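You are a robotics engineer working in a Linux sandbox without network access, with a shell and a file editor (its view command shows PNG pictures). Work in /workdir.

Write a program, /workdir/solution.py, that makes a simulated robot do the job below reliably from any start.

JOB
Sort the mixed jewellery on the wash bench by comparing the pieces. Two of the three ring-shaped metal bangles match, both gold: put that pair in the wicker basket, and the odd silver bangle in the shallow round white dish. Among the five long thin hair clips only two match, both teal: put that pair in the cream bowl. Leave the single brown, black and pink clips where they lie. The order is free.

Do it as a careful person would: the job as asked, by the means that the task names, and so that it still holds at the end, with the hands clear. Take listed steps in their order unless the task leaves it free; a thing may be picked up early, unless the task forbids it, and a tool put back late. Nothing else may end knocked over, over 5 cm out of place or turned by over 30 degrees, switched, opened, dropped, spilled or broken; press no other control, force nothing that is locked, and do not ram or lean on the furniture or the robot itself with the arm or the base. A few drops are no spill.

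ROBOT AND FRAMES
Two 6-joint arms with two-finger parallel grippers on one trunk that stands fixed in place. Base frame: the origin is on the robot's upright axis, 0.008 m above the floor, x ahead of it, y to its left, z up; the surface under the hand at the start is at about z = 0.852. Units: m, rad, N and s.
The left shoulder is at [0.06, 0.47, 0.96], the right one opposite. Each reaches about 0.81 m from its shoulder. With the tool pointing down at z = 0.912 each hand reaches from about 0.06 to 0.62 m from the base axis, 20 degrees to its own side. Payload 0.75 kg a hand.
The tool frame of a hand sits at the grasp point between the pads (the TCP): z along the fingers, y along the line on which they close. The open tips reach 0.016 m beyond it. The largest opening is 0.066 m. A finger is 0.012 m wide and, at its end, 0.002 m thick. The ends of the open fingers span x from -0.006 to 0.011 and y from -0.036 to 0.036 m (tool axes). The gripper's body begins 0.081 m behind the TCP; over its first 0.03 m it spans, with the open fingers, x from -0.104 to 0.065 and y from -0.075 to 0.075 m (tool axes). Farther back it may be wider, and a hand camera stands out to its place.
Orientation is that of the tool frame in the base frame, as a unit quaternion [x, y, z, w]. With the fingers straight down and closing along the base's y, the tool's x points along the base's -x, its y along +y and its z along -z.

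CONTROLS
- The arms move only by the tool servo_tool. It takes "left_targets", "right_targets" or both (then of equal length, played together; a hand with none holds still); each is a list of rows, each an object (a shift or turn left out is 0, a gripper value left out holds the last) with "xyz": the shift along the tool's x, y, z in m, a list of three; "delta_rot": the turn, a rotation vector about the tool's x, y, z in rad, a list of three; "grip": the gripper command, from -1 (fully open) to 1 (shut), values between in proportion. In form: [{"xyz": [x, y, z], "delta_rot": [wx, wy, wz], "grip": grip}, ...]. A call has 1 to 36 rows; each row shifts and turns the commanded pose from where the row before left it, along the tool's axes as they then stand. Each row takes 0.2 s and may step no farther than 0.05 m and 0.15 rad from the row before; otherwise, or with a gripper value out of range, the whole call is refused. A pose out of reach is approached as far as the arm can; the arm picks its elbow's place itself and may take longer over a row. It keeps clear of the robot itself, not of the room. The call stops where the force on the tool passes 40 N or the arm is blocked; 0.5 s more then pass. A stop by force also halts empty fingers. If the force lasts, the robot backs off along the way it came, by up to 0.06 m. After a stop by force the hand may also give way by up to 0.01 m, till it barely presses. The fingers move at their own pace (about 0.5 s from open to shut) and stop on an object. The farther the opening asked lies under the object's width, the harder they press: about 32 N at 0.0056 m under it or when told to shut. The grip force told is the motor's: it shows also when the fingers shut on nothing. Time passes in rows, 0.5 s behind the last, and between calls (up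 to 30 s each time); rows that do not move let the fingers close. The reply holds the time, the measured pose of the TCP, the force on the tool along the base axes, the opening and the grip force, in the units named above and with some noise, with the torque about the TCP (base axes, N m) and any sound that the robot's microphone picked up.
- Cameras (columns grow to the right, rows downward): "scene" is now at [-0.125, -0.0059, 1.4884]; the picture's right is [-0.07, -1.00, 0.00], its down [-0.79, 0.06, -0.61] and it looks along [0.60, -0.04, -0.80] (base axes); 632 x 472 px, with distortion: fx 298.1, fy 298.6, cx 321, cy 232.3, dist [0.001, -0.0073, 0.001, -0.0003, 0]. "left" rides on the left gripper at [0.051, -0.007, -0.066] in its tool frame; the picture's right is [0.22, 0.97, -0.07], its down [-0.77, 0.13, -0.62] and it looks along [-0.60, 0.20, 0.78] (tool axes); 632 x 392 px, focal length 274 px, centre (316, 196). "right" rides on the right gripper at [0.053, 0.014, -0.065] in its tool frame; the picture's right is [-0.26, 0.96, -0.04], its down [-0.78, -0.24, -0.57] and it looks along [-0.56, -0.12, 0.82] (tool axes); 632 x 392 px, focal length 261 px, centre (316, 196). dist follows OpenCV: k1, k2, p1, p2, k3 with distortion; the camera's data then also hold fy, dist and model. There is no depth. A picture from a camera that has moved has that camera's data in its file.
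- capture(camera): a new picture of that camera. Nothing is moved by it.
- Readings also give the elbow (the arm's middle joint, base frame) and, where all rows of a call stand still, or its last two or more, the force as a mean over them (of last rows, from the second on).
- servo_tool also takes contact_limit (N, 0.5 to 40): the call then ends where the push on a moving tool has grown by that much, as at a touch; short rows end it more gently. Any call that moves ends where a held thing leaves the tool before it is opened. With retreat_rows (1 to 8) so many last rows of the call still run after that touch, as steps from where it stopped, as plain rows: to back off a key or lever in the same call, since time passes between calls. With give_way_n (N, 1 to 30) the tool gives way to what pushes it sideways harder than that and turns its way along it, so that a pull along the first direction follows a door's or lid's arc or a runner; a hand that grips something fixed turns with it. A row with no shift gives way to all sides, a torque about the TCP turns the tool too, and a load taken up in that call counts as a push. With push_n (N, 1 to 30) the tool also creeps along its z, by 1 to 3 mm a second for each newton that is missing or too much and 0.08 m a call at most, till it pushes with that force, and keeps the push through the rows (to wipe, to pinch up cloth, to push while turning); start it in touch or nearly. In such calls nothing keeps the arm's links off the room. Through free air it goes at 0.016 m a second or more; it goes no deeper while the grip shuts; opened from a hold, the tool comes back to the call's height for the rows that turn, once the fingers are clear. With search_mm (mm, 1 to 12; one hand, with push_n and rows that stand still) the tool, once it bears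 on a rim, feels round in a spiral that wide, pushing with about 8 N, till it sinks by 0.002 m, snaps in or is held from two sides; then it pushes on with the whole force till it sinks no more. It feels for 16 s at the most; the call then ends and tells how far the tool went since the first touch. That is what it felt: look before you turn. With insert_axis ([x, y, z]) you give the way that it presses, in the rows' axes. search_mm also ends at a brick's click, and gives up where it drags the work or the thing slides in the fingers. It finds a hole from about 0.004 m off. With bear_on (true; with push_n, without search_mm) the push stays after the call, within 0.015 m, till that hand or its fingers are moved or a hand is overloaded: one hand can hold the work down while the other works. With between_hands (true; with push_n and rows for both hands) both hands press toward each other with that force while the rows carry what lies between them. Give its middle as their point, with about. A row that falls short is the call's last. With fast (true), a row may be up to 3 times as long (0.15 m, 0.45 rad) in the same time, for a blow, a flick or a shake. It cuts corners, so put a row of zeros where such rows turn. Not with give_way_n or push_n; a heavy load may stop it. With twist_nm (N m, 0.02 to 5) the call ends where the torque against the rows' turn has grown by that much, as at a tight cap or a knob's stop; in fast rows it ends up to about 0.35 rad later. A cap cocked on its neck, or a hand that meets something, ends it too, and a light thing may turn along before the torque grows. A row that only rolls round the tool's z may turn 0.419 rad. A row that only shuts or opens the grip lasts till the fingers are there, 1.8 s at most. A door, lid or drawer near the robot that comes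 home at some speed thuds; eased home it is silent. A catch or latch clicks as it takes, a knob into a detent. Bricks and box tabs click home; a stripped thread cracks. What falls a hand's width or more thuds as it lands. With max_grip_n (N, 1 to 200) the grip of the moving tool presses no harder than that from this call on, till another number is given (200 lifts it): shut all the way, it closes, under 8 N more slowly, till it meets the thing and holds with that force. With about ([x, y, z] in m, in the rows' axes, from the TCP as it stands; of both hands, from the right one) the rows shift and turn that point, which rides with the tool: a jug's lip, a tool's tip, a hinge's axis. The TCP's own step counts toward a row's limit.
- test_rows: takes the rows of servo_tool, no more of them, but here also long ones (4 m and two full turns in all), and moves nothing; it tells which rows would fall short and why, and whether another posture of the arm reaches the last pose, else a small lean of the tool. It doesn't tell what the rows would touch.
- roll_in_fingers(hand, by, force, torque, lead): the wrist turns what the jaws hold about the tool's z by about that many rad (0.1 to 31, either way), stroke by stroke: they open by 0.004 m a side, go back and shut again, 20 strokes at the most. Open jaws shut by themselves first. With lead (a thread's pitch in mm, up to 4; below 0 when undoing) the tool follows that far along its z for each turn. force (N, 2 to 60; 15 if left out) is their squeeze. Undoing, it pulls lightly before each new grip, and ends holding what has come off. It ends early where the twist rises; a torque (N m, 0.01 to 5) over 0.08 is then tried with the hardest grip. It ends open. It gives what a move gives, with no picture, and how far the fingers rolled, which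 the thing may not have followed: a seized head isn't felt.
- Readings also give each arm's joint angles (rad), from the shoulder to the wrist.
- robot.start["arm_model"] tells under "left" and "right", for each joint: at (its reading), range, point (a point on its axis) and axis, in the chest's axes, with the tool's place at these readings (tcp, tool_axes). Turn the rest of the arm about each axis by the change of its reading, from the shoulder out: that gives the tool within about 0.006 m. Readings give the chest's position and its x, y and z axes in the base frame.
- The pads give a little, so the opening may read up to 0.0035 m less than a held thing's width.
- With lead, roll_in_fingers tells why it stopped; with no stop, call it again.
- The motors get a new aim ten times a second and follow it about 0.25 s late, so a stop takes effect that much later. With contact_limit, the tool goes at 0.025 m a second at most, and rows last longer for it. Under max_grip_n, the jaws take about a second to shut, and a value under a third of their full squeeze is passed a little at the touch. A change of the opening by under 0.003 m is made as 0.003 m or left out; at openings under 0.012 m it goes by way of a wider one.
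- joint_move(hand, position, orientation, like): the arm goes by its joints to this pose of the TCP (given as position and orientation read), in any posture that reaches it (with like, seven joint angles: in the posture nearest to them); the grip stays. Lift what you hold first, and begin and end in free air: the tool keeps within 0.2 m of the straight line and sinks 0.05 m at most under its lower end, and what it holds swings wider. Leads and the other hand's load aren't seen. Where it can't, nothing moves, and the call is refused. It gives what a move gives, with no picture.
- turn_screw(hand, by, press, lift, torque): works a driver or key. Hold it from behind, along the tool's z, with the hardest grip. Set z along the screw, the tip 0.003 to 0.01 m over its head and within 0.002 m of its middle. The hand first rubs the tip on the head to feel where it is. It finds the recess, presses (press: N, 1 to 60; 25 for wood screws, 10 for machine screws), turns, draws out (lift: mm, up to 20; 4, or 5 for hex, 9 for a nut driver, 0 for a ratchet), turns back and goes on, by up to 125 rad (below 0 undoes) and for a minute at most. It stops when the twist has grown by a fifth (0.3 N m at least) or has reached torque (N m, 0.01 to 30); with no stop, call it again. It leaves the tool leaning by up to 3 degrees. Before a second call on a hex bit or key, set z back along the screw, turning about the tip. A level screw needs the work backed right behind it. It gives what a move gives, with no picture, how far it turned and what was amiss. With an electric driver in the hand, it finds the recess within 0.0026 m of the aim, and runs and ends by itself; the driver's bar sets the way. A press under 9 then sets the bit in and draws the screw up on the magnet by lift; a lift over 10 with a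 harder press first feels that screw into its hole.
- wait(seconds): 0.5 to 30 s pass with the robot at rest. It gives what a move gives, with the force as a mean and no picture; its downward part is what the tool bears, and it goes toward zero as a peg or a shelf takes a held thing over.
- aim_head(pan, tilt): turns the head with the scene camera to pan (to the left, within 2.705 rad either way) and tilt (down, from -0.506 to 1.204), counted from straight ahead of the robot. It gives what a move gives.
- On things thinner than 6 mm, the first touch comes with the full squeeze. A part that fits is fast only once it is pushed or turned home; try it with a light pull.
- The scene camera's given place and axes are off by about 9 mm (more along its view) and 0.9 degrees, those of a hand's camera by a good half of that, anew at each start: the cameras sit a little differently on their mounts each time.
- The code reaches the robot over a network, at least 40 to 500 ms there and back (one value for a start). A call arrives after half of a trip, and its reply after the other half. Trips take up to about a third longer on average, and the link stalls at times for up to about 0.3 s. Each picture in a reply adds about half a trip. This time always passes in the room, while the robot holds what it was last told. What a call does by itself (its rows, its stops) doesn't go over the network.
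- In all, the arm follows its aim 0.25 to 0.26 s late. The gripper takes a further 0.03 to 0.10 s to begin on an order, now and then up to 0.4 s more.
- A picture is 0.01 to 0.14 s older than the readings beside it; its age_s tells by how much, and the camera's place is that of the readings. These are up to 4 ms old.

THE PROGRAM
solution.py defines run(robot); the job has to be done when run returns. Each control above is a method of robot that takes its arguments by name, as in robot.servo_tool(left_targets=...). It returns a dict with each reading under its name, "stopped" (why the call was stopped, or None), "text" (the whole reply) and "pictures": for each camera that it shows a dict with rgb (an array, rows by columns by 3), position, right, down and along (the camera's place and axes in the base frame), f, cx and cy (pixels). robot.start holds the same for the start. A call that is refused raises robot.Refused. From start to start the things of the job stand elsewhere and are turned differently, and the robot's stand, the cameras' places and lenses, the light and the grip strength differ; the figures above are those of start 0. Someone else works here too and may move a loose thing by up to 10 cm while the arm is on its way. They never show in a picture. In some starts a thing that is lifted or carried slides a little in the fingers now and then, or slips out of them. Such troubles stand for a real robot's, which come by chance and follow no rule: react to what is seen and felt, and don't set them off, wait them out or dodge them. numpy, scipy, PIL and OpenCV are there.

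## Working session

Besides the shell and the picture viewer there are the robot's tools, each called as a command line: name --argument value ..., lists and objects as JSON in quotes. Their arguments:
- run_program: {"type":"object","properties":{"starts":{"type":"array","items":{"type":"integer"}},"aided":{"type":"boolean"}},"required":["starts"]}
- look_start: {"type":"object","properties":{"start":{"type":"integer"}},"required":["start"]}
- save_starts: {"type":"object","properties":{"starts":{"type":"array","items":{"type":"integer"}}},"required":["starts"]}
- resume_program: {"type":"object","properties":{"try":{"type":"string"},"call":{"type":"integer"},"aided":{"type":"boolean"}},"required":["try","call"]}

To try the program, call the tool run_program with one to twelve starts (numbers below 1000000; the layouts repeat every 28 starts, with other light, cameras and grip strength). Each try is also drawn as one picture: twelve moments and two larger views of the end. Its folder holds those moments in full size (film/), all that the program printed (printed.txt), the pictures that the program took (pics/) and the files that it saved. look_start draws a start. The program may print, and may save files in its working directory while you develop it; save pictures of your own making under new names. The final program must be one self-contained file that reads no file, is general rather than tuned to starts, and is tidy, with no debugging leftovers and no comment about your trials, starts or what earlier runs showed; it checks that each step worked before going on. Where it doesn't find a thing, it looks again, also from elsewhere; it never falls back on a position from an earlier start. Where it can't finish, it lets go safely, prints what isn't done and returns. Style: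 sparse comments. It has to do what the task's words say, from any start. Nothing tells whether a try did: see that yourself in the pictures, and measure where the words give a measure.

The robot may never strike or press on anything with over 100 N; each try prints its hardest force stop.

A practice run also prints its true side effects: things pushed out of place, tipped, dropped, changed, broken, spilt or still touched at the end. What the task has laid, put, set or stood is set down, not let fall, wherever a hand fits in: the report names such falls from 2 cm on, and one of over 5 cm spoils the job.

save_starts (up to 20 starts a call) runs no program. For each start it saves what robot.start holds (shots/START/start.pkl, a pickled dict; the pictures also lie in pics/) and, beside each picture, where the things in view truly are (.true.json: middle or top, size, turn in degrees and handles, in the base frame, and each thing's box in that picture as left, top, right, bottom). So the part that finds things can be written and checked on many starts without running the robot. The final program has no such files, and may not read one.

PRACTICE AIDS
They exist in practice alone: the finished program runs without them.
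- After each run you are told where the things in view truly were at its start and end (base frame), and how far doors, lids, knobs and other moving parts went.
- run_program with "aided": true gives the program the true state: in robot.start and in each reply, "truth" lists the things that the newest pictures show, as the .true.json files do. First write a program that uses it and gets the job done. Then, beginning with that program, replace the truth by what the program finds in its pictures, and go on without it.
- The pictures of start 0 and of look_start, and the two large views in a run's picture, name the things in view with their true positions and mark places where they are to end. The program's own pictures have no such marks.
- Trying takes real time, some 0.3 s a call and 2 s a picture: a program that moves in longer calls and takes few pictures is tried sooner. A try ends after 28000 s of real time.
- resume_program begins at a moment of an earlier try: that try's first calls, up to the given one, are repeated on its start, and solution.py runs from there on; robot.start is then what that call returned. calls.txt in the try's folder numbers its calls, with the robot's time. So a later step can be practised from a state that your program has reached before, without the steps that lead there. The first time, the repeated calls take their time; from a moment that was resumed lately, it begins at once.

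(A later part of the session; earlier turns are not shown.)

run_program --starts '[1,15,17,19]' --aided true

```text
start 1: the program ran to its end; ended at 357 s after 265 calls; force stops 2, the hardest at 50 N; side effects: hair clip was dropped, not set down; hair clip was let fall 8 cm into its place; picture: runs/009_start1/film.png
truly, at the start (base frame, m): bangle middle [0.411, 0.268, 0.863], turned 8.0 degrees; guest basket top [0.385, 0.043, 0.863], turned -9.0 degrees; bangle middle [0.314, 0.286, 0.863], turned -37.0 degrees; hair clip middle [0.44, -0.303, 0.859], turned 74.0 degrees; salts bowl top [0.364, -0.139, 0.862], turned -132.0 degrees; hair clip middle [0.257, -0.292, 0.859], turned -80.0 degrees; bangle middle [0.526, -0.114, 0.863], turned 15.0 degrees; spare soap dish top [0.593, 0.031, 0.861], turned -158.0 degrees; hair clip middle [0.351, -0.369, 0.859], turned 91.0 degrees; hair clip middle [0.393, 0.328, 0.859], turned -15.0 degrees; hair clip middle [0.279, -0.17, 0.859], turned -100.0 degrees; hair clip jaw middle [0.279, -0.168, 0.866], turned to -0.0 degrees (shut 0.0, open 19.0); salts bowl middle [0.364, -0.139, 0.883], turned -132.0 degrees; guest basket middle [0.385, 0.043, 0.883], turned -9.0 degrees; hair clip jaw middle [0.256, -0.289, 0.866], turned to -0.0 degrees (shut 0.0, open 19.0); hair clip jaw middle [0.44, -0.306, 0.866], turned to -0.0 degrees (shut 0.0, open 19.0)
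truly, at the end (base frame, m): bangle middle [0.344, 0.056, 0.869], turned 4.0 degrees; guest basket top [0.373, 0.045, 0.863], turned -11.0 degrees; bangle middle [0.425, 0.043, 0.869], turned -67.0 degrees; hair clip middle [0.363, -0.14, 0.883], turned 117.0 degrees; salts bowl top [0.364, -0.139, 0.862], turned -132.0 degrees; hair clip middle [0.246, -0.291, 0.859], turned -81.0 degrees; bangle middle [0.597, 0.031, 0.868], turned -6.0 degrees; spare soap dish top [0.593, 0.031, 0.861], turned -158.0 degrees; hair clip middle [0.351, -0.369, 0.859], turned 91.0 degrees; hair clip middle [0.393, 0.328, 0.859], turned -15.0 degrees; hair clip middle [0.279, -0.17, 0.859], turned -100.0 degrees; hair clip jaw middle [0.351, -0.372, 0.866], turned to -0.0 degrees (shut 0.0, open 19.0); hair clip jaw middle [0.245, -0.288, 0.866], turned to -0.0 degrees (shut 0.0, open 19.0); hair clip jaw middle [0.391, 0.329, 0.866], turned to -0.0 degrees (shut 0.0, open 19.0); hand lotion pump middle [0.571, -0.522, 1.024], slid to -0.0 (shut 0.0, open 0.013); pot lid middle [0.523, -0.362, 0.899], turned -92.0 degrees
truly, parts that move: hair clip jaw turns from 0 (shut) to 19 (open) degrees: -0 at the start, -0 to -0 on the way, -0 at the end; hair clip jaw turns from 0 (shut) to 19 (open) degrees: -0 at the start, -0 to -0 on the way, -0 at the end; hair clip jaw turns from 0 (shut) to 19 (open) degrees: -0 at the start, -0 to -0 on the way, -0 at the end; hair clip jaw turns from 0 (shut) to 19 (open) degrees: -0 at the start, -0 to -0 on the way, -0 at the end; hair clip jaw turns from 0 (shut) to 19 (open) degrees: -0 at the start, -0 to -0 on the way, -0 at the end; hand lotion pump slides from 0 (shut) to 13 (open) mm: -0 at the start, -0 to -0 on the way, -0 at the end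; soap blanks drawer slides from 0 (shut) to 328 (open) mm: 0 at the start, 0 to 0 on the way, 0 at the end; hair clip jaw turns from 0 (shut) to 19 (open) degrees: -0 at the start, -0 to -0 on the way, -0 at the end
A move ended early: stopped in row 1 (right hand): the force on the tool passed its limit at 50 N (the readings are from after the stop); the commanded pose is now the measured one
A move ended early: stopped in row 1 (right hand): the force on the tool passed its limit at 46 N (the readings are from after the stop); the commanded pose is now the measured one
Not done: 1 teal clip not seen in the bowl.

start 15: the program ran to its end; ended at 326 s after 238 calls; force stops 0; side effects: bangle was let fall 2 cm into its place; picture: runs/009_start15/film.png
truly, at the start (base frame, m): bangle middle [0.463, 0.304, 0.862], turned -84.0 degrees; guest basket top [0.395, 0.111, 0.862], turned -6.0 degrees; bangle middle [0.32, 0.267, 0.862], turned 101.0 degrees; hair clip middle [0.557, -0.111, 0.858], turned -68.0 degrees; salts bowl top [0.455, -0.089, 0.861], turned -67.0 degrees; hair clip middle [0.51, -0.275, 0.858], turned 129.0 degrees; bangle middle [0.581, -0.03, 0.862], turned -80.0 degrees; spare soap dish top [0.61, 0.071, 0.86], turned -67.0 degrees; hair clip middle [0.54, -0.382, 0.858], turned -90.0 degrees; hair clip middle [0.334, 0.327, 0.858], turned -18.0 degrees; hair clip middle [0.359, -0.089, 0.858], turned -69.0 degrees; hair clip jaw middle [0.358, -0.086, 0.865], turned to -0.0 degrees (shut 0.0, open 19.0); guest basket middle [0.395, 0.111, 0.881], turned -6.0 degrees; salts bowl middle [0.455, -0.089, 0.882], turned -67.0 degrees; hair clip jaw middle [0.331, 0.327, 0.865], turned to -0.0 degrees (shut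 0.0, open 19.0); hair clip jaw middle [0.556, -0.109, 0.865], turned to -0.0 degrees (shut 0.0, open 19.0)
truly, at the end (base frame, m): bangle middle [0.431, 0.126, 0.88], turned -94.0 degrees; guest basket top [0.393, 0.113, 0.862], turned -6.0 degrees; bangle middle [0.436, 0.114, 0.868], turned 71.0 degrees; hair clip middle [0.46, -0.097, 0.887], turned 146.0 degrees; salts bowl top [0.461, -0.094, 0.861], turned -66.0 degrees; hair clip middle [0.46, -0.1, 0.876], turned -130.0 degrees; bangle middle [0.608, 0.068, 0.867], turned -62.0 degrees; spare soap dish top [0.61, 0.071, 0.86], turned -67.0 degrees; hair clip middle [0.54, -0.382, 0.858], turned -90.0 degrees; hair clip middle [0.334, 0.327, 0.858], turned -18.0 degrees; hair clip middle [0.359, -0.089, 0.858], turned -69.0 degrees; hair clip jaw middle [0.331, 0.327, 0.865], turned to -0.0 degrees (shut 0.0, open 19.0); wooden spatula middle [0.54, 0.427, 0.858], turned -80.0 degrees; hair clip jaw middle [0.54, -0.379, 0.865], turned to -0.0 degrees (shut 0.0, open 19.0); cleaning sponge middle [0.548, 0.629, 0.874]; face mask cup middle [0.608, 0.404, 0.886], turned -84.0 degrees
truly, parts that move: hair clip jaw turns from 0 (shut) to 19 (open) degrees: -0 at the start, -0 to -0 on the way, -0 at the end; hair clip jaw turns from 0 (shut) to 19 (open) degrees: -0 at the start, -0 to -0 on the way, -0 at the end; hair clip jaw turns from 0 (shut) to 19 (open) degrees: -0 at the start, -0 to -0 on the way, -0 at the end; hair clip jaw turns from 0 (shut) to 19 (open) degrees: -0 at the start, -0 to -0 on the way, -0 at the end; hair clip jaw turns from 0 (shut) to 19 (open) degrees: -0 at the start, -0 to -0 on the way, -0 at the end; hair clip jaw turns from 0 (shut) to 19 (open) degrees: -0 at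 the start, -0 to -0 on the way, -0 at the end; soap blanks drawer slides from 0 (shut) to 328 (open) mm: 0 at the start, 0 to 0 on the way, 0 at the end; oils drawer slides from 0 (shut) to 328 (open) mm: 0 at the start, 0 to 0 on the way, 0 at the end
Not done: 1 gold bangle not seen in the basket.

start 17: the program ran to its end; ended at 311 s after 225 calls; force stops 0; side effects: none; picture: runs/009_start17/film.png
truly, at the start (base frame, m): bangle middle [0.491, 0.28, 0.867], turned -89.0 degrees; guest basket top [0.395, 0.122, 0.867], turned 175.0 degrees; bangle middle [0.353, 0.285, 0.867], turned -68.0 degrees; hair clip middle [0.535, -0.23, 0.863], turned 19.0 degrees; salts bowl top [0.433, -0.144, 0.866], turned 80.0 degrees; hair clip middle [0.357, -0.359, 0.863], turned 113.0 degrees; bangle middle [0.553, -0.115, 0.867], turned -26.0 degrees; spare soap dish top [0.603, 0.049, 0.866], turned -74.0 degrees; hair clip middle [0.481, -0.328, 0.863], turned -154.0 degrees; hair clip middle [0.459, 0.412, 0.863], turned 30.0 degrees; hair clip middle [0.313, -0.14, 0.863], turned 86.0 degrees; hair clip jaw middle [0.313, -0.143, 0.87], turned to -0.0 degrees (shut 0.0, open 19.0); salts bowl middle [0.433, -0.144, 0.885], turned 80.0 degrees; hair clip jaw middle [0.358, -0.362, 0.87], turned to -0.0 degrees (shut 0.0, open 19.0); hair clip jaw middle [0.532, -0.231, 0.87], turned to -0.0 degrees (shut 0.0, open 19.0); hair clip jaw middle [0.483, -0.327, 0.87], turned to -0.0 degrees (shut 0.0, open 19.0)
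truly, at the end (base frame, m): bangle middle [0.425, 0.132, 0.873], turned -51.0 degrees; guest basket top [0.397, 0.125, 0.867], turned 175.0 degrees; bangle middle [0.351, 0.12, 0.873], turned -99.0 degrees; hair clip middle [0.535, -0.23, 0.863], turned 19.0 degrees; salts bowl top [0.425, -0.145, 0.866], turned 84.0 degrees; hair clip middle [0.421, -0.143, 0.883], turned 9.0 degrees; bangle middle [0.597, 0.055, 0.872], turned 30.0 degrees; spare soap dish top [0.601, 0.054, 0.866], turned -68.0 degrees; hair clip middle [0.481, -0.328, 0.863], turned -154.0 degrees; hair clip middle [0.459, 0.412, 0.863], turned 30.0 degrees; hair clip middle [0.313, -0.14, 0.863], turned 86.0 degrees; hair clip jaw middle [0.456, 0.411, 0.87], turned to -0.0 degrees (shut 0.0, open 19.0); hair clip jaw middle [0.483, -0.327, 0.87], turned to -0.0 degrees (shut 0.0, open 19.0); hand lotion pump middle [0.633, -0.476, 1.028], slid to -0.0 (shut 0.0, open 0.013); wooden spatula middle [0.576, 0.403, 0.863], turned -87.0 degrees; hair clip jaw middle [0.313, -0.143, 0.87], turned to -0.0 degrees (shut 0.0, open 19.0)
truly, parts that move: hair clip jaw turns from 0 (shut) to 19 (open) degrees: -0 at the start, -0 to -0 on the way, -0 at the end; hair clip jaw turns from 0 (shut) to 19 (open) degrees: -0 at the start, -0 to -0 on the way, -0 at the end; hair clip jaw turns from 0 (shut) to 19 (open) degrees: -0 at the start, -0 to -0 on the way, -0 at the end; hair clip jaw turns from 0 (shut) to 19 (open) degrees: -0 at the start, -0 to -0 on the way, -0 at the end; hair clip jaw turns from 0 (shut) to 19 (open) degrees: -0 at the start, -0 to -0 on the way, -0 at the end; hand lotion pump slides from 0 (shut) to 13 (open) mm: -0 at the start, -0 to -0 on the way, -0 at the end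; soap blanks drawer slides from 0 (shut) to 328 (open) mm: 0 at the start, 0 to 0 on the way, 0 at the end; hair clip jaw turns from 0 (shut) to 19 (open) degrees: -0 at the start, -0 to -0 on the way, -0 at the end
Not done: 2 teal clip not seen in the bowl.

start 19: the program ran to its end; ended at 236 s after 187 calls; force stops 0; side effects: none; picture: runs/009_start19/film.png
truly, at the start (base frame, m): bangle middle [0.524, 0.295, 0.874], turned -93.0 degrees; guest basket top [0.434, 0.126, 0.874], turned -175.0 degrees; bangle middle [0.425, 0.345, 0.874], turned -88.0 degrees; hair clip middle [0.474, -0.309, 0.869], turned -130.0 degrees; salts bowl top [0.452, -0.12, 0.872], turned -105.0 degrees; hair clip middle [0.429, -0.228, 0.869], turned 174.0 degrees; bangle middle [0.555, -0.095, 0.874], turned 179.0 degrees; spare soap dish top [0.645, 0.062, 0.872], turned -77.0 degrees; hair clip middle [0.423, -0.413, 0.869], turned 117.0 degrees; hair clip middle [0.461, 0.49, 0.869], turned 117.0 degrees; hair clip middle [0.323, -0.205, 0.869], turned -110.0 degrees; hair clip jaw middle [0.324, -0.203, 0.876], turned to -0.0 degrees (shut 0.0, open 19.0); salts bowl middle [0.452, -0.12, 0.892], turned -105.0 degrees; hair clip jaw middle [0.432, -0.228, 0.876], turned to -0.0 degrees (shut 0.0, open 19.0); guest basket middle [0.434, 0.126, 0.892], turned -175.0 degrees; hair clip jaw middle [0.462, 0.488, 0.876], turned to -0.0 degrees (shut 0.0, open 19.0)
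truly, at the end (base frame, m): bangle middle [0.465, 0.137, 0.88], turned -48.0 degrees; guest basket top [0.428, 0.128, 0.874], turned -174.0 degrees; bangle middle [0.393, 0.113, 0.88], turned -125.0 degrees; hair clip middle [0.455, -0.119, 0.896], turned -87.0 degrees; salts bowl top [0.448, -0.12, 0.872], turned -104.0 degrees; bangle middle [0.645, 0.064, 0.879], turned -171.0 degrees; spare soap dish top [0.645, 0.062, 0.872], turned -77.0 degrees; hair clip middle [0.423, -0.413, 0.869], turned 117.0 degrees; hair clip middle [0.461, 0.49, 0.869], turned 117.0 degrees; hair clip middle [0.323, -0.205, 0.869], turned -110.0 degrees; hair clip jaw middle [0.424, -0.415, 0.876], turned to -0.0 degrees (shut 0.0, open 19.0); hair clip jaw middle [0.462, 0.488, 0.876], turned to -0.0 degrees (shut 0.0, open 19.0); hair clip jaw middle [0.324, -0.203, 0.876], turned to -0.0 degrees (shut 0.0, open 19.0); hand lotion pump middle [0.613, -0.474, 1.035], slid to -0.0 (shut 0.0, open 0.013); monday lid middle [0.542, -0.597, 0.886], turned to -0.0 degrees (shut 0.0, open 120.0); pot lid middle [0.573, -0.311, 0.908], turned -95.0 degrees
truly, parts that move: hair clip jaw turns from 0 (shut) to 19 (open) degrees: -0 at the start, -0 to -0 on the way, -0 at the end; hair clip jaw turns from 0 (shut) to 19 (open) degrees: -0 at the start, -0 to -0 on the way, -0 at the end; hair clip jaw turns from 0 (shut) to 19 (open) degrees: -0 at the start, -0 to -0 on the way, -0 at the end; hair clip jaw turns from 0 (shut) to 19 (open) degrees: -0 at the start, -0 to -0 on the way, -0 at the end; hair clip jaw turns from 0 (shut) to 19 (open) degrees: -0 at the start, -0 to -0 on the way, -0 at the end; hand lotion pump slides from 0 (shut) to 13 (open) mm: -0 at the start, -0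 to -0 on the way, -0 at the end; soap blanks drawer slides from 0 (shut) to 328 (open) mm: 0 at the start, 0 to 0 on the way, 0 at the end; hair clip jaw turns from 0 (shut) to 19 (open) degrees: -0 at the start, -0 to -0 on the way, -0 at the end
All five pieces are sorted.
```

```bash
cd /workdir && wc -l src/*.py && cat src/a_see.py
```

```text
  637 src/a_see.py
  343 src/b_plan.py
  313 src/c_job.py
   72 src/z_dev.py
 1365 total
"""Sorts the bangles and the teal hair clips into the basket, the dish and the bowl.

Things are kept in the bench frame: x and y as the scene camera sees them, z from the bench top.
Where that frame lies for the arms is learned from the hand cameras and by touch.
"""
import contextlib
import itertools
from dataclasses import dataclass, replace

import cv2
import numpy as np
from scipy import ndimage
from scipy.spatial.transform import Rotation

HOME_OF = {"gold": "basket", "silver": "dish", "teal": "bowl"}
WANTED = {"gold": 2, "silver": 1, "teal": 2}
NAME = {"gold": "gold bangle", "silver": "silver bangle", "teal": "teal clip"}

NOMINAL_BENCH_Z = 0.86
RING_OUT, RING_IN, RING_MID, RING_HEIGHT = 0.033, 0.030, 0.0315, 0.011
CLIP_LENGTH, CLIP_WIDTH, CLIP_HEIGHT = 0.089, 0.012, 0.012
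BASKET_HALF = np.array([0.110, 0.080])
RIM_RADIUS = {"bowl": 0.060, "dish": 0.054}
RIM_HEIGHT = {"basket": 0.050, "bowl": 0.052, "dish": 0.027}
FLOOR = 0.006
CLIP_REST = {"basket": FLOOR, "bowl": 0.026, "dish": 0.018}

UP = np.array([0.0, 0.0, 1.0])
DOWN = np.diag([-1.0, 1.0, -1.0])
TIP = np.array([0.0028, 0.0, 0.016])
FULL_OPEN = 0.066
# Corners of one finger in the tool frame, y counted from its pad; the first five are its outline.
FINGER = np.array([
    [0.0161, 0.0213, -0.028], [0.0075, 0.0014, 0.016], [0.0078, -0.0005, 0.016],
    [-0.0021, -0.0005, 0.016], [-0.0178, 0.0038, -0.028], [0.0180, 0.0038, -0.028],
    [-0.0178, 0.0213, -0.028], [0.0270, 0.0270, -0.038], [0.0270, 0.0040, -0.038],
    [-0.0300, 0.0050, -0.060], [-0.0300, 0.0270, -0.060], [0.0270, 0.0270, -0.054],
    [0.0270, 0.0050, -0.054]])

CELL = 0.003
GRID_CORNER = np.array([0.10, -0.72])
GRID = np.stack(np.meshgrid(GRID_CORNER[0] + CELL * np.arange(250),
                            GRID_CORNER[1] + CELL * np.arange(480), [0.0], indexing="ij"), -1)[:, :, 0]


@dataclass(eq=False)
class Thing:
    kind: str
    pos: np.ndarray  # middle of its underside
    yaw: float = 0.0
    scale: float = 1.0
    score: float = 0.0
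    tint: float = 0.0
    close: bool = False  # known from a hand camera rather than from the scene camera


def apart(a, b):
    return np.linalg.norm((a - b)[..., :2], axis=-1)


def nearest(things, pos, within):
    return min((t for t in things if apart(t.pos, pos) < within), key=lambda t: apart(t.pos, pos), default=None)


def wrap(angle, period=2 * np.pi):
    return (angle + period / 2) % period - period / 2


def turn(axis, angle):
    return Rotation.from_rotvec(np.multiply.outer(angle, np.eye(3)[axis])).as_matrix()


def circle(n):
    angle = np.arange(n) * 2 * np.pi / n
    return np.stack([np.cos(angle), np.sin(angle), 0 * angle], -1)


def lattice(*axes):
    return np.stack(np.meshgrid(*axes, indexing="ij"), -1).reshape(-1, len(axes))


def patch(middle, reach, step):
    ticks = np.arange(-round(reach / step), round(reach / step) + 1) * step
    return lattice(ticks, ticks, [0.0]).reshape(len(ticks), len(ticks), 3) + middle


def blur(image, sigma):
    return cv2.GaussianBlur(image.astype(np.float32), (0, 0), sigma)


def disc(radius):
    return cv2.getStructuringElement(cv2.MORPH_ELLIPSE, (2 * int(round(radius)) + 1,) * 2)


def climb(score, start, steps):
    """Pattern search for the maximum of a function that scores many rows of values at once."""
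    moves = lattice(*[[0, -1, 1]] * len(start))
    best = np.array(start, float)
    for step in steps:
        for _ in range(12):
            values = score(best + moves * step)
            best = best + moves[values.argmax()] * step
            if values.argmax() == 0:
                break
    return best, float(values.max())


def peaks(values, floor, spacing, count):
    top = (values == ndimage.maximum_filter(values, spacing)) & (values > floor)
    return [tuple(i) for i in np.argwhere(top)[np.argsort(-values[top])[:count]]]


def outline(thing):
    """Points on a thing, whose hull is about its shape."""
    if thing.kind == "teal":
        local = lattice(np.linspace(-0.5, 0.5, 9) * CLIP_LENGTH, [-CLIP_WIDTH / 2, CLIP_WIDTH / 2], [0, CLIP_HEIGHT])
    elif thing.kind == "basket":
        local = lattice([-1, 1], [-1, 1], [0, 1]) * [*BASKET_HALF, RIM_HEIGHT["basket"]]
    elif thing.kind in RIM_RADIUS:
        rim = circle(24) * RIM_RADIUS[thing.kind]
        local = np.vstack([0.55 * rim, rim + UP * RIM_HEIGHT[thing.kind]])
    else:
        local = np.vstack([circle(18) * RING_OUT, circle(18) * RING_OUT + UP * RING_HEIGHT])
    return thing.pos + thing.scale * local @ turn(2, thing.yaw).T


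def inset(vessel, points):
    """How far points lie inside a vessel's rim, seen from above."""
    if vessel.kind == "basket":
        local = np.abs((points - vessel.pos) @ turn(2, vessel.yaw))[..., :2]
        return (BASKET_HALF * vessel.scale - local).min(-1)
    return RIM_RADIUS[vessel.kind] * vessel.scale - apart(points, vessel.pos)


class View:
    """A picture as log colours, with its camera and a mask of what the robot does not hide."""

    def __init__(self, picture, shift):
        self.pos = np.array(picture["position"], float) + shift
        self.axes = np.array([picture[key] for key in ("right", "down", "along")], float)
        self.focal = np.array([picture["f"], picture.get("fy", picture["f"])], np.float32)
        self.middle = np.array([picture["cx"], picture["cy"]], np.float32)
        self.dist = np.array(picture.get("dist", (0, 0)), np.float32)
        self.log = np.log(blur(picture["rgb"], 0.7) + 10)
        red, green, self.blue = cv2.split(self.log)
        self.cool = self.blue - red
        self.green = 2 * green - 1.3 * red - 0.7 * self.blue
        self.teal = ((green - red > 0.17) & (self.cool > 0.1) & (self.blue - green < 0.75 * (green - red)))
        self.glare = (green - red > 0.04) & (self.cool > 0.05) & (green > 4.6) & ~self.teal
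        self.seen = np.ones_like(red)

    def project(self, points):
        local = ((points - self.pos) @ self.axes.T).astype(np.float32)
        flat = np.clip(local[..., :2] / np.maximum(local[..., 2:], 1e-3), -30, 30)
        r2 = np.minimum(flat[..., :1] ** 2 + flat[..., 1:] ** 2, 2.5)
        return flat * (1 + self.dist[0] * r2 + self.dist[1] * r2 ** 2) * self.focal + self.middle

    def pixel_size(self, point):
        return max(float((point - self.pos) @ self.axes[2]), 0.03) / float(self.focal[0])

    @staticmethod
    def read(image, pixels):
        count = pixels.size // 2
        rows = np.resize(pixels.astype(np.float32), (count // 512 + 1, 512, 2))
        values = cv2.remap(image.astype(np.float32, copy=False), rows, None, cv2.INTER_LINEAR)
        return values.reshape(-1, *image.shape[2:])[:count].reshape(pixels.shape[:-1] + image.shape[2:])

    def at(self, image, points):
        return self.read(image, self.project(points))

    def sees(self, points):
        return self.at(self.seen, points) > 0.99

    def cover(self, hulls, margin):
        """Mask of the convex hulls of point sets, widened by a margin in pixels."""
        mask = np.zeros(self.seen.shape, np.uint8)
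        for points in hulls:
            cv2.fillConvexPoly(mask, cv2.convexHull(np.round(self.project(points)).astype(np.int32)), 1)
        return cv2.dilate(mask, disc(margin)) > 0

    def hide(self, hulls, margin):
        self.seen[self.cover(hulls, margin)] = 0

    def edges(self, sigma, faint):
        """Edge directions as doubled-angle vectors, of unit length for clear edges, and the seen mask."""
        across, down = (cv2.Sobel(self.log, cv2.CV_32F, *order, scale=1 / 8) * self.seen[..., None]
                        for order in ((1, 0), (0, 1)))
        xx, yy, xy = (blur((a * b).mean(-1), sigma) for a, b in ((across, across), (down, down), (across, down)))
        weight = self.seen / (xx + yy + faint ** 2)
        return np.dstack([(xx - yy) * weight, 2 * xy * weight, self.seen])


def camera_error(view, tool, axes, opening):
    """Shift of a hand camera in the tool frame that puts the fingers' outline on their picture."""
    corners = np.stack([(FINGER[:5] + [0, opening / 2, 0]) * [1, side, 1] for side in (1, -1)])
    light = np.exp(view.log[..., 0] / 2) / 5
    stations = np.r_[np.linspace(0.2, 0.97, 16), 1.3, 1.7, np.linspace(2.1, 2.9, 8), np.linspace(3.03, 3.8, 16)]
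    edge, part = stations.astype(int), (stations % 1)[:, None]

    def contrast(shifts, gap):
        pixels = view.project(tool + (corners - shifts[:, None, None]) @ axes.T)
        first, run = pixels[:, :, edge], np.diff(pixels, axis=2)[:, :, edge]
        normal = run[..., ::-1] * [1, -1] / (np.linalg.norm(run, axis=-1, keepdims=True) + 1e-6)
        normal *= gap * np.sign(((first - pixels.mean(2, keepdims=True)) * normal).sum(-1, keepdims=True))
        spots = first + run * part
        return np.tanh(view.read(light, spots + normal) - view.read(light, spots - normal)).mean((1, 2))

    ticks = np.arange(-8, 9) * 0.0025
    starts = lattice(ticks, ticks, ticks)
    fits = []
    for shift in starts[np.argsort(-contrast(starts, 7))[:6]]:
        for step, gap in ((0.0012, 5), (0.0006, 3), (0.0003, 1.5)):
            shift, score = climb(lambda s: contrast(s, gap), shift, [step])
        fits.append((shift, score))
    return max(fits, key=lambda fit: fit[1])


def edge_match(view, field, points, tangents):
    """How well the edges in a picture run along curves; hidden parts count a little against."""
    pixels = view.project(points)
    run = view.project(points + 0.001 * tangents) - pixels
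    dx, dy = run[..., 0], run[..., 1]
    found = view.read(field, pixels)
    match = (found[..., 0] * (dy * dy - dx * dx) - found[..., 1] * 2 * dx * dy) / (dx * dx + dy * dy + 1e-9)
    return match.mean(-1) / np.maximum(0.15 + 0.85 * found[..., 2].mean(-1), 0.55)


def ring_match(view, field, places):
    out = circle(36)
    facing = (out @ (view.pos - places.mean(0)) > RING_OUT)[:, None]
    rims = np.vstack([out * RING_OUT + UP * RING_HEIGHT, out * RING_IN + UP * RING_HEIGHT,
                      out * np.where(facing, RING_OUT, RING_IN)])
    return edge_match(view, field, places[:, None] + rims, np.tile(np.cross(UP, out), (3, 1)))


def find_rings(view, area, depth=0.0):
    """Bangles lying at the places of a grid, or up to depth above or below; tint is low for gold."""
    middle = area.mean((0, 1))
    step, size = area[1, 0, 0] - area[0, 0, 0], view.pixel_size(middle)
    coarse = view.edges(max(1.0, 0.6 * step / size), 0.012)
    fine, sharp = view.edges(1.0, 0.015), view.edges(1.0, 0.06)
    out = circle(24)
    top = out * RING_MID + UP * RING_HEIGHT * (1.0 if size < 0.002 else 0.5)
    starts = []
    for rise in np.linspace(-depth, depth, 2 * round(depth / 0.005) + 1):
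        places = area + (view.pos - area) * rise / (view.pos[2] - middle[2])
        match = np.array([edge_match(view, coarse, row[:, None] + top, np.cross(UP, out)) for row in places])
        starts += [(match[i], places[i]) for i in peaks(match, 0.2, int(0.02 / step), 16)]
    rings = []
    for _, place in sorted(starts, key=lambda start: -start[0])[:16]:
        ray = (view.pos - place) / np.linalg.norm(view.pos - place)
        basis = np.array([[1, 0, 0], [0, 1, 0], 2 * ray * (depth > 0)])
        for field, steps in ((fine, (0.002, 0.001)), (sharp, (0.0007, 0.0003))):
            place = place + climb(lambda m: ring_match(view, field, place + m @ basis), np.zeros(3), steps)[0] @ basis
        if abs(place[2] - middle[2]) <= depth + 0.004:
            rings.append(Thing("ring", place, score=float(ring_match(view, fine, place[None])[0])))
    kept = []
    for ring in sorted(rings, key=lambda ring: -ring.score):
        if ring.score > 0.3 and not nearest(kept, ring.pos, 0.025):
            ring.tint = ring_tint(view, ring)
            ring.kind = "gold" if ring.tint < -0.12 else "silver"
            kept.append(ring)
    return kept


def colours_round(view, ring, *circles):
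    points = ring.pos + np.vstack([circle(36) * radius + UP * height for radius, height in circles])
    return view.at(view.log, points)[view.sees(points)]


def ring_tint(view, ring):
    """How much bluer a ring is than its ground: about zero for silver, well below for gold."""
    band = colours_round(view, ring, (RING_MID, 0.006), (RING_MID, RING_HEIGHT))
    ground = colours_round(view, ring, (0.012, 0.006), (0.050, 0.006))
    if min(len(band), len(ground)) < 10:
        return 0.0
    red, _, blue = np.log(np.exp(band).mean(0) / np.exp(ground).mean(0))
    ring.ab = np.log(np.exp(band).mean(0)); ring.ag = np.log(np.exp(ground).mean(0))  # DEV
    return float(blue - red)


def is_hollow(view, ring):
    """Whether the same ground shows within a ring as around it."""
    within = colours_round(view, ring, (0.006, 0.006), (0.013, 0.006))
    around = colours_round(view, ring, (0.050, 0.006), (0.056, 0.006))
    if min(len(within), len(around)) < 10:
        return False
    band = colours_round(view, ring, (RING_MID, 0.006), (RING_MID, 0.010)); g = np.median(within, 0)  # DEV
    ring.old = float(np.median(band[:, 2] - band[:, 0]) - (g[2] - g[0]))  # DEV
    change = around - np.median(within, 0)
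    return np.quantile(np.linalg.norm(change - 0.8 * change.mean(1, keepdims=True), axis=1), 0.3) < 0.16


def best_box(value, step, half, border, angles):
    """Best place and turn for a box that is high in a square patch of values, with a low border."""
    n = len(value)
    inner = tuple(2 * int(round(h / step - 0.5)) + 1 for h in half[::-1])
    outer = tuple(k + 2 * int(round(border / step)) for k in inner)
    best = (-np.inf, None, None)
    for angle in angles:
        warp = cv2.getRotationMatrix2D(((n - 1) / 2,) * 2, -np.degrees(angle), 1)
        turned = cv2.warpAffine(value.astype(np.float32), warp, (n, n))
        within, whole = (cv2.boxFilter(turned, -1, k, normalize=False, borderType=cv2.BORDER_CONSTANT)
                         for k in (inner, outer))
        score = blur(within / np.prod(inner) - (whole - within) / (np.prod(outer) - np.prod(inner)), 1.0) / 2
        index = np.unravel_index(score.argmax(), score.shape)
        if score[index] > best[0]:
            best = (float(score[index]), turn(2, angle)[:, :2] @ (np.array(index) - (n - 1) / 2) * step, angle)
    return best


def find_clips(view, area):
    """Teal rods of a clip's size that lie at the places of a grid."""
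    lift, step = UP * CLIP_HEIGHT / 2, 0.0015
    teal = view.teal * view.seen
    labels, _ = ndimage.label(view.at(teal, area + lift) > 0.5)
    sizes = np.bincount(labels.ravel()) * (area[1, 0, 0] - area[0, 0, 0]) ** 2
    clips = []
    for label in 1 + np.flatnonzero((sizes[1:] > 2e-4) & (sizes[1:] < 6e-3)):
        middle = area[labels == label].mean(0)
        points = patch(middle, 0.11, step)
        value = view.at(2 * teal - view.seen * ~view.glare, points + lift)
        for _ in range(2):
            for clip in clips:
                value[on_clip(clip, points, 0.003) & (value > 0)] = 0
< truncated lines 332-371 >
...aces[:, None] + out * radius[:, None, None])
                          for radius in (radii - gap, radii + gap, radii * 0.75))
    seen = inner[..., 1] * outer[..., 1] > 0.98
    inside = np.where(deep[..., 1] > 0.99, np.minimum(inner[..., 0], deep[..., 0] + 0.4), inner[..., 0])
    return (np.tanh((inside - outer[..., 0]) / 0.35) * seen).mean(1) / np.maximum(0.15 + 0.85 * seen.mean(1), 0.45)


def find_rims(view, area, kind, count):
    """Pale round vessels of about the size of the given kind that stand at the places of a grid."""
    step, lift, radius = area[1, 0, 0] - area[0, 0, 0], UP * RIM_HEIGHT[kind], RIM_RADIUS[kind]
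    coarse = np.array([rim_contrast(view, row + lift, np.full(len(row), radius), 0.011) for row in area])
    found = []
    for index in peaks(coarse, 0.25, int(0.04 / step), count):
        fit = np.r_[area[index][:2], radius]
        for gap in (0.007, max(0.002, 1.5 * view.pixel_size(area[index]))):
            fit, score = climb(lambda f: rim_contrast(view, f * [1, 1, 0] + lift, f[:, 2], gap), fit, (0.002, 0.0007))
        vessel = Thing(kind, fit * [1, 1, 0], scale=(fit[2] - view.pixel_size(area[index])) / radius, score=score)
        points = vessel.pos + lift + np.vstack([circle(24) * fit[2] * part for part in (0.3, 0.6, 0.8)])
        points = points[view.sees(points)]
        if 0.74 < vessel.scale < 1.16 and score > 0.45 and len(points):
            vessel.tint = float(np.median(view.at(view.cool, points)))
            found.append(vessel)
    return sorted(found, key=lambda vessel: -vessel.score)


def rim_shift(view, vessel):
    """How far from its expected place a close picture shows a vessel's rim, and how clearly."""
    out = circle(72)
    radius, top = RIM_RADIUS[vessel.kind] * vessel.scale, vessel.pos + UP * RIM_HEIGHT[vessel.kind] * vessel.scale

    def match(field, shifts, gap):
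        edge = edge_match(view, field, top + shifts[:, None] + out * radius, np.cross(UP, out))
        pale = rim_contrast(view, top + shifts, np.full(len(shifts), radius), gap)
        return 0.6 * edge + 0.4 * pale - ((shifts / [0.06, 0.06, 0.04]) ** 2).sum(1)

    coarse, fine = view.edges(0.0012 / view.pixel_size(top), 0.02), view.edges(1.5, 0.04)
    ticks = np.arange(-8, 9) * 0.002
    starts = lattice(ticks, ticks, ticks[4:13:2])
    return climb(lambda shifts: match(fine, shifts, 0.002), starts[match(coarse, starts, 0.003).argmax()], (0.001, 0.0005))


def is_changed(before, now, thing):
    """Whether two scene pictures clearly differ where a thing was, shadows aside."""
    shown = before.cover([outline(thing)], 3)
    both = shown & (cv2.erode(now.seen * before.seen, disc(2)) > 0)
    if both.sum() < 0.3 * shown.sum():
        return None
    old, new = ((view.log - blur(view.log, 2.5))[both].ravel() for view in (before, now))
    dev("ncc", thing.kind, np.corrcoef(old, new)[0, 1], both.sum() / shown.sum())  # DEV
    return bool(np.corrcoef(old, new)[0, 1] < 0.45)


class Wood:
    """Where a scene picture shows bare bench top, and how its colours depart from that wood."""

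    def __init__(self, view):
        grey = view.log.mean(-1)
        rough = blur(np.abs(grey - blur(grey, 1.0)), 1.5)
        cool, green = blur(view.cool, 0.8), blur(view.green, 1.0)
        rows, columns = np.indices(grey.shape) / 300.0
        terms = np.dstack([1 + 0 * grey, grey, rows, columns, columns ** 2])
        points = lattice(np.arange(0.28, 0.54, 0.008), np.arange(-0.65, 0.65, 0.008), [0.0])
        picked = tuple(view.project(points[view.sees(points)]).astype(int).T[::-1])
        self.rough = np.log(rough / np.quantile(rough[picked], 0.3) + 1e-3)
        plain = (self.rough[picked] < 0.4) & (np.abs(cool[picked] - np.median(cool[picked])) < 0.25)
        usual = plain
        for _ in range(3):
            self.cool, self.green = (image - terms @ np.linalg.lstsq(terms[picked][usual], image[picked][usual], rcond=None)[0]
                                     for image in (cool, green))
            self.bare = (np.abs(self.cool) < 0.12) & (np.abs(self.green) < 0.11)
            usual = plain & self.bare[picked]
        self.bare &= self.rough < 1.5
        smooth = view.at(self.bare & (self.rough < 0.7), GRID) > 0.5
        labels, _ = ndimage.label(cv2.morphologyEx(smooth.astype(np.uint8), cv2.MORPH_OPEN, disc(0.03 / CELL)))
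        wide = np.isin(labels, 1 + np.flatnonzero(np.bincount(labels[60:].ravel())[1:] * CELL ** 2 > 0.01))
        self.top = np.zeros(wide.shape, np.uint8)
        if wide.any():
            cv2.fillConvexPoly(self.top, cv2.convexHull(np.argwhere(wide)[:, ::-1].astype(np.int32)), 1)
        self.top = np.maximum.accumulate(cv2.dilate(self.top, disc(0.012 / CELL)), 0) > 0

    def carries(self, thing):
        return bool(self.top[cell_of(thing.pos)])


def cell_of(points):
    index = np.round((points[..., :2] - GRID_CORNER) / CELL).astype(int)
    return np.clip(index[..., 0], 0, GRID.shape[0] - 1), np.clip(index[..., 1], 0, GRID.shape[1] - 1)


def basket_match(view, wood, fits):
    """How well baskets (x, y, yaw, scale) match the border of a rough, straw-coloured shape."""
    ticks = np.linspace(-0.75, 0.75, 16)
    rim = np.vstack([lattice(ticks, [-1, 1], [0]), lattice([-1, 1], ticks, [0])])
    axes, place, scale = turn(2, -fits[:, 2]), fits[:, None, :3] * [1, 1, 0], fits[:, 3, None, None]
    outward = np.trunc(rim) @ axes
    top = place + scale * ((rim * [*BASKET_HALF, 0]) @ axes + UP * RIM_HEIGHT["basket"])
    wall_shows = ((view.pos - top) * outward).sum(-1, keepdims=True) > 0.15 * view.pos[2]
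    border = np.where(wall_shows, top * [1, 1, 0] - 0.004 * outward, top)
    cues = np.dstack([wood.green - 0.5 * wood.cool, np.minimum(wood.rough, 1.6), view.seen])
    inner, edge, outer, beyond = (view.at(cues, border + outward * by) for by in (-0.003, 0.002, 0.006, 0.016))
    seen = inner[..., 2] * beyond[..., 2] > 0.98
    match = 0.6 * np.tanh((inner - outer)[..., 0] / 0.15) + 0.4 * np.tanh((edge - beyond)[..., 1] / 0.8)
    return (match * seen).mean(1) / np.maximum(seen.mean(1), 0.25) - 3 * (fits[:, 3] - 1) ** 2


def find_basket(view, wood):
    """The basket in a scene picture: a rough, warm-coloured box on the smooth wood."""
    wicker = np.clip(np.minimum((wood.rough - 0.9) / 0.3, (0.08 - blur(wood.cool, 1.5)) / 0.06), -1, 1)
    middle = np.array([0.42, 0.0, RIM_HEIGHT["basket"] / 2])
    value = view.at(wicker * view.seen, patch(middle, 0.55, 0.005))
    unit, ticks = np.array([1, 1, 10, 8]), np.arange(-4, 5) * 0.007
    baskets = []
    for angles in np.radians(np.arange(-45, 135, 5)).reshape(2, -1):
        filled, offset, yaw = best_box(value, 0.005, BASKET_HALF + [0.028, 0.012], 0.025, angles)
        starts = np.r_[(middle + offset)[:2], yaw, 1] + lattice(ticks, ticks, ticks[1:-1], ticks[3:6]) * unit
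        fit, score = climb(lambda fits: basket_match(view, wood, fits),
                           starts[basket_match(view, wood, starts).argmax()], (0.003 * unit, 0.001 * unit))
        if filled > 0.35:
            baskets.append(Thing("basket", fit[:3] * [1, 1, 0], fit[2], fit[3], score))
    return max(baskets, key=lambda basket: basket.score, default=None)


def clutter_heights(view, wood, known):
    """A cautious height map of all else: thin shapes lie flat, broad ones may stand as tall as they look."""
    other = ~wood.bare & ~view.cover([outline(thing) for thing in known], 3)
    heights = 0.018 * cv2.morphologyEx((view.at(other, GRID + UP * 0.006) > 0.5).astype(np.uint8), cv2.MORPH_OPEN, disc(1))
    solid = (other & (wood.cool > 0.1)).astype(np.uint8)
    solid = cv2.morphologyEx(solid, cv2.MORPH_OPEN, disc(0.011 / view.pixel_size(np.array([0.55, 0, 0]))))
    solid = cv2.dilate(solid, np.ones((7, 3), np.uint8), anchor=(1, 6))
    standing = np.ones(heights.shape, bool)
    for level in np.arange(0.0, 0.161, 0.008):
        standing &= view.at(solid, GRID + UP * level) > 0.5
        heights[standing] = np.maximum(heights[standing], level)
    return heights * cv2.erode(wood.top.astype(np.uint8), disc(0.015 / CELL))


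class Bench:
    """What is known to lie where."""

    def __init__(self):
        self.vessels = {}
        self.loose = []
        self.stored = []
        self.clutter = np.zeros(GRID.shape[:2])
        self.top = np.zeros(GRID.shape[:2], bool)

    def read(self, view):
        wood = Wood(view)
        for kind, vessel in dict(self.round_vessels(view, wood), basket=find_basket(view, wood)).items():
            if vessel:
                self.move_vessel(vessel)
        rings = [ring for ring in find_rings(view, GRID[20:215]) if ring.score > 0.6 and is_hollow(view, ring)]
        clips = [clip for clip in find_clips(view, GRID) if clip.score > 0.42 and not self.stands_up(view, clip)]
        pieces = [piece for piece in rings + clips if wood.carries(piece)]
        self.clutter = clutter_heights(view, wood, pieces + list(self.vessels.values()))
        covered = view.cover([outline(vessel) for vessel in self.vessels.values()], 0)
        self.top = wood.top
        self.loose = [piece for piece in self.loose if piece.close]
        self.add([piece for piece in pieces if view.at(covered, piece.pos + UP * 0.01) < 0.5])

    def add(self, pieces):
        known = self.loose + self.stored
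        for piece in pieces:
            same = nearest([other for other in known if (other.kind == "teal") == (piece.kind == "teal")], piece.pos, 0.035)
            if same:
                known.remove(same)
            else:
                self.loose.append(piece)
        self.compare_bangles()
        self.stored += filter(self.is_home, self.loose)
        self.loose = [piece for piece in self.loose if piece not in self.stored]

    def round_vessels(self, view, wood):
        found = {}
        for kind in set(RIM_RADIUS) & set(self.vessels):
            rims = find_rims(view, patch(self.vessels[kind].pos, 0.11, 0.006), kind, 3)
            found.update({kind: rim for rim in rims[:1] if rim.score > 0.7 and apart(rim.pos, self.vessels[kind].pos) < 0.11})
        if set(RIM_RADIUS) <= set(self.vessels):
            return found
        rims = [rim for rim in find_rims(view, GRID[20:225:2, ::2], "bowl", 10) if rim.score > 0.7 and wood.carries(rim)]
        pair = rims[:1] + [rim for rim in rims if apart(rim.pos, rims[0].pos) > 0.07][:1]
        if len(pair) < 2:
            return {}
        # The bowl is the wider and the creamier of the two.
        dish, bowl = sorted(pair, key=lambda rim: rim.scale - 2 * rim.tint)
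        return {"bowl": bowl, **{"dish": rim for rim in find_rims(view, patch(dish.pos, 0.06, 0.006), "dish", 1)}}

    def move_vessel(self, vessel):
        for piece in self.stored:
            if HOME_OF[piece.kind] == vessel.kind:
                piece.pos = piece.pos + vessel.pos - self.vessels[vessel.kind].pos
        self.vessels[vessel.kind] = vessel

    def stands_up(self, view, clip):
        """Whether a teal streak is rather one of the things that stand along the back."""
        ray = clip.pos - view.pos
        back = max((vessel.pos[0] for vessel in self.vessels.values()), default=0.6)
        upright = abs(wrap(np.arctan2(ray[1], ray[0]) - clip.yaw, np.pi)) < 0.3
        return clip.pos[0] > max(back, 0.55) + (0.0 if upright else 0.08)

    def compare_bangles(self):
        """Of the bangles still to sort, the least yellow is the silver one."""
        rings = [piece for piece in self.loose if piece.kind != "teal"]
        if len(rings) == self.missing("gold") + self.missing("silver"):
            for rank, ring in enumerate(sorted(rings, key=lambda ring: ring.tint)):
                ring.kind = "gold" if rank < self.missing("gold") else "silver"

    def missing(self, kind):
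        return max(0, WANTED[kind] - sum(piece.kind == kind for piece in self.stored))

    def is_home(self, piece):
        home = self.vessels.get(HOME_OF[piece.kind])
        return bool(home and inset(home, piece.pos) > 0.025)

    def ground(self, points):
        """The points, at the height where a clip would lie."""
        points = points * [1, 1, 0]
        for kind, vessel in self.vessels.items():
            points[inset(vessel, points) > 0, 2] = CLIP_REST[kind]
        return points

    def free_places(self, heights):
        """Bare places on the bench, the roomiest and most central first."""
        room = CELL * ndimage.distance_transform_edt(self.top & (heights < 0.002))
        merit = np.minimum(room, 0.07) - 0.08 * apart(GRID, np.array([0.42, 0.0, 0.0]))
        return [Thing("bench", GRID[index]) for index in peaks(merit * (room > 0.045), 0.0, 15, 8)]

    def heights(self, without=None):
        heights = self.clutter.copy()
        for kind, vessel in self.vessels.items():
            depth = inset(vessel, GRID)
            wall = {"basket": (0.012, 0.015), "bowl": (0.002, 0.024), "dish": (0.002, 0.017)}[kind]
            heights[depth > -0.001] = np.interp(depth, wall, (RIM_HEIGHT[kind] * vessel.scale, FLOOR))[depth > -0.001]
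        for piece in self.loose + self.stored:
            if piece is not without:
                on = on_clip(piece, GRID, 0.001) if piece.kind == "teal" else np.abs(apart(GRID, piece.pos) - RING_MID) < 0.003
                heights[on] = np.maximum(heights[on], piece.pos[2] + RING_HEIGHT)
        return heights


class Frame:
    """The bench frame's origin as the arms read it, which varies a little from place to place."""

    def __init__(self, camera):
        self.camera = camera - UP * NOMINAL_BENCH_Z
        self.origin = UP * NOMINAL_BENCH_Z
        self.expected = self.origin.copy()
        self.fixes = []

    def sensitivity(self, place):
        """How a place seems to shift with typical errors of the scene camera's position and angles."""
        ray = place - self.camera
        errors = np.hstack([np.diag([0.010, 0.010, 0.016]), 0.014 * np.cross(np.eye(3), ray).T])
        return ((np.eye(3) - np.outer(ray, UP) / ray[2]) @ errors)[:2]

    def fix(self, place):
        self.fixes.append((self.sensitivity(place), self.origin.copy()))

    def centre_on(self, place):
        if self.fixes:
            rows, origins = (np.vstack(column) for column in zip(*self.fixes))
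            errors = np.linalg.solve(rows.T @ rows + 0.004 ** 2 * np.eye(6), rows.T @ origins[:, :2].ravel())
            self.expected = np.r_[self.sensitivity(place) @ errors, np.median(origins[:, 2])]
        self.origin[:] = self.expected

    def line_up(self, piece, seen):
        """Brings a piece to where a hand camera sees it: the frame shifts as far as is plausible, the piece the rest."""
        offset = self.origin + seen.pos - piece.pos - self.expected
        limit = (0.004 if piece.close else 0.012) if self.fixes else 0.055
        self.origin[:] = self.expected + np.clip(offset, -limit, limit)
        piece.pos = piece.pos + offset - np.clip(offset, -limit, limit)
        piece.yaw += wrap(seen.yaw - piece.yaw, np.pi)
        dev("line_up", offset, self.origin)  # DEV
```

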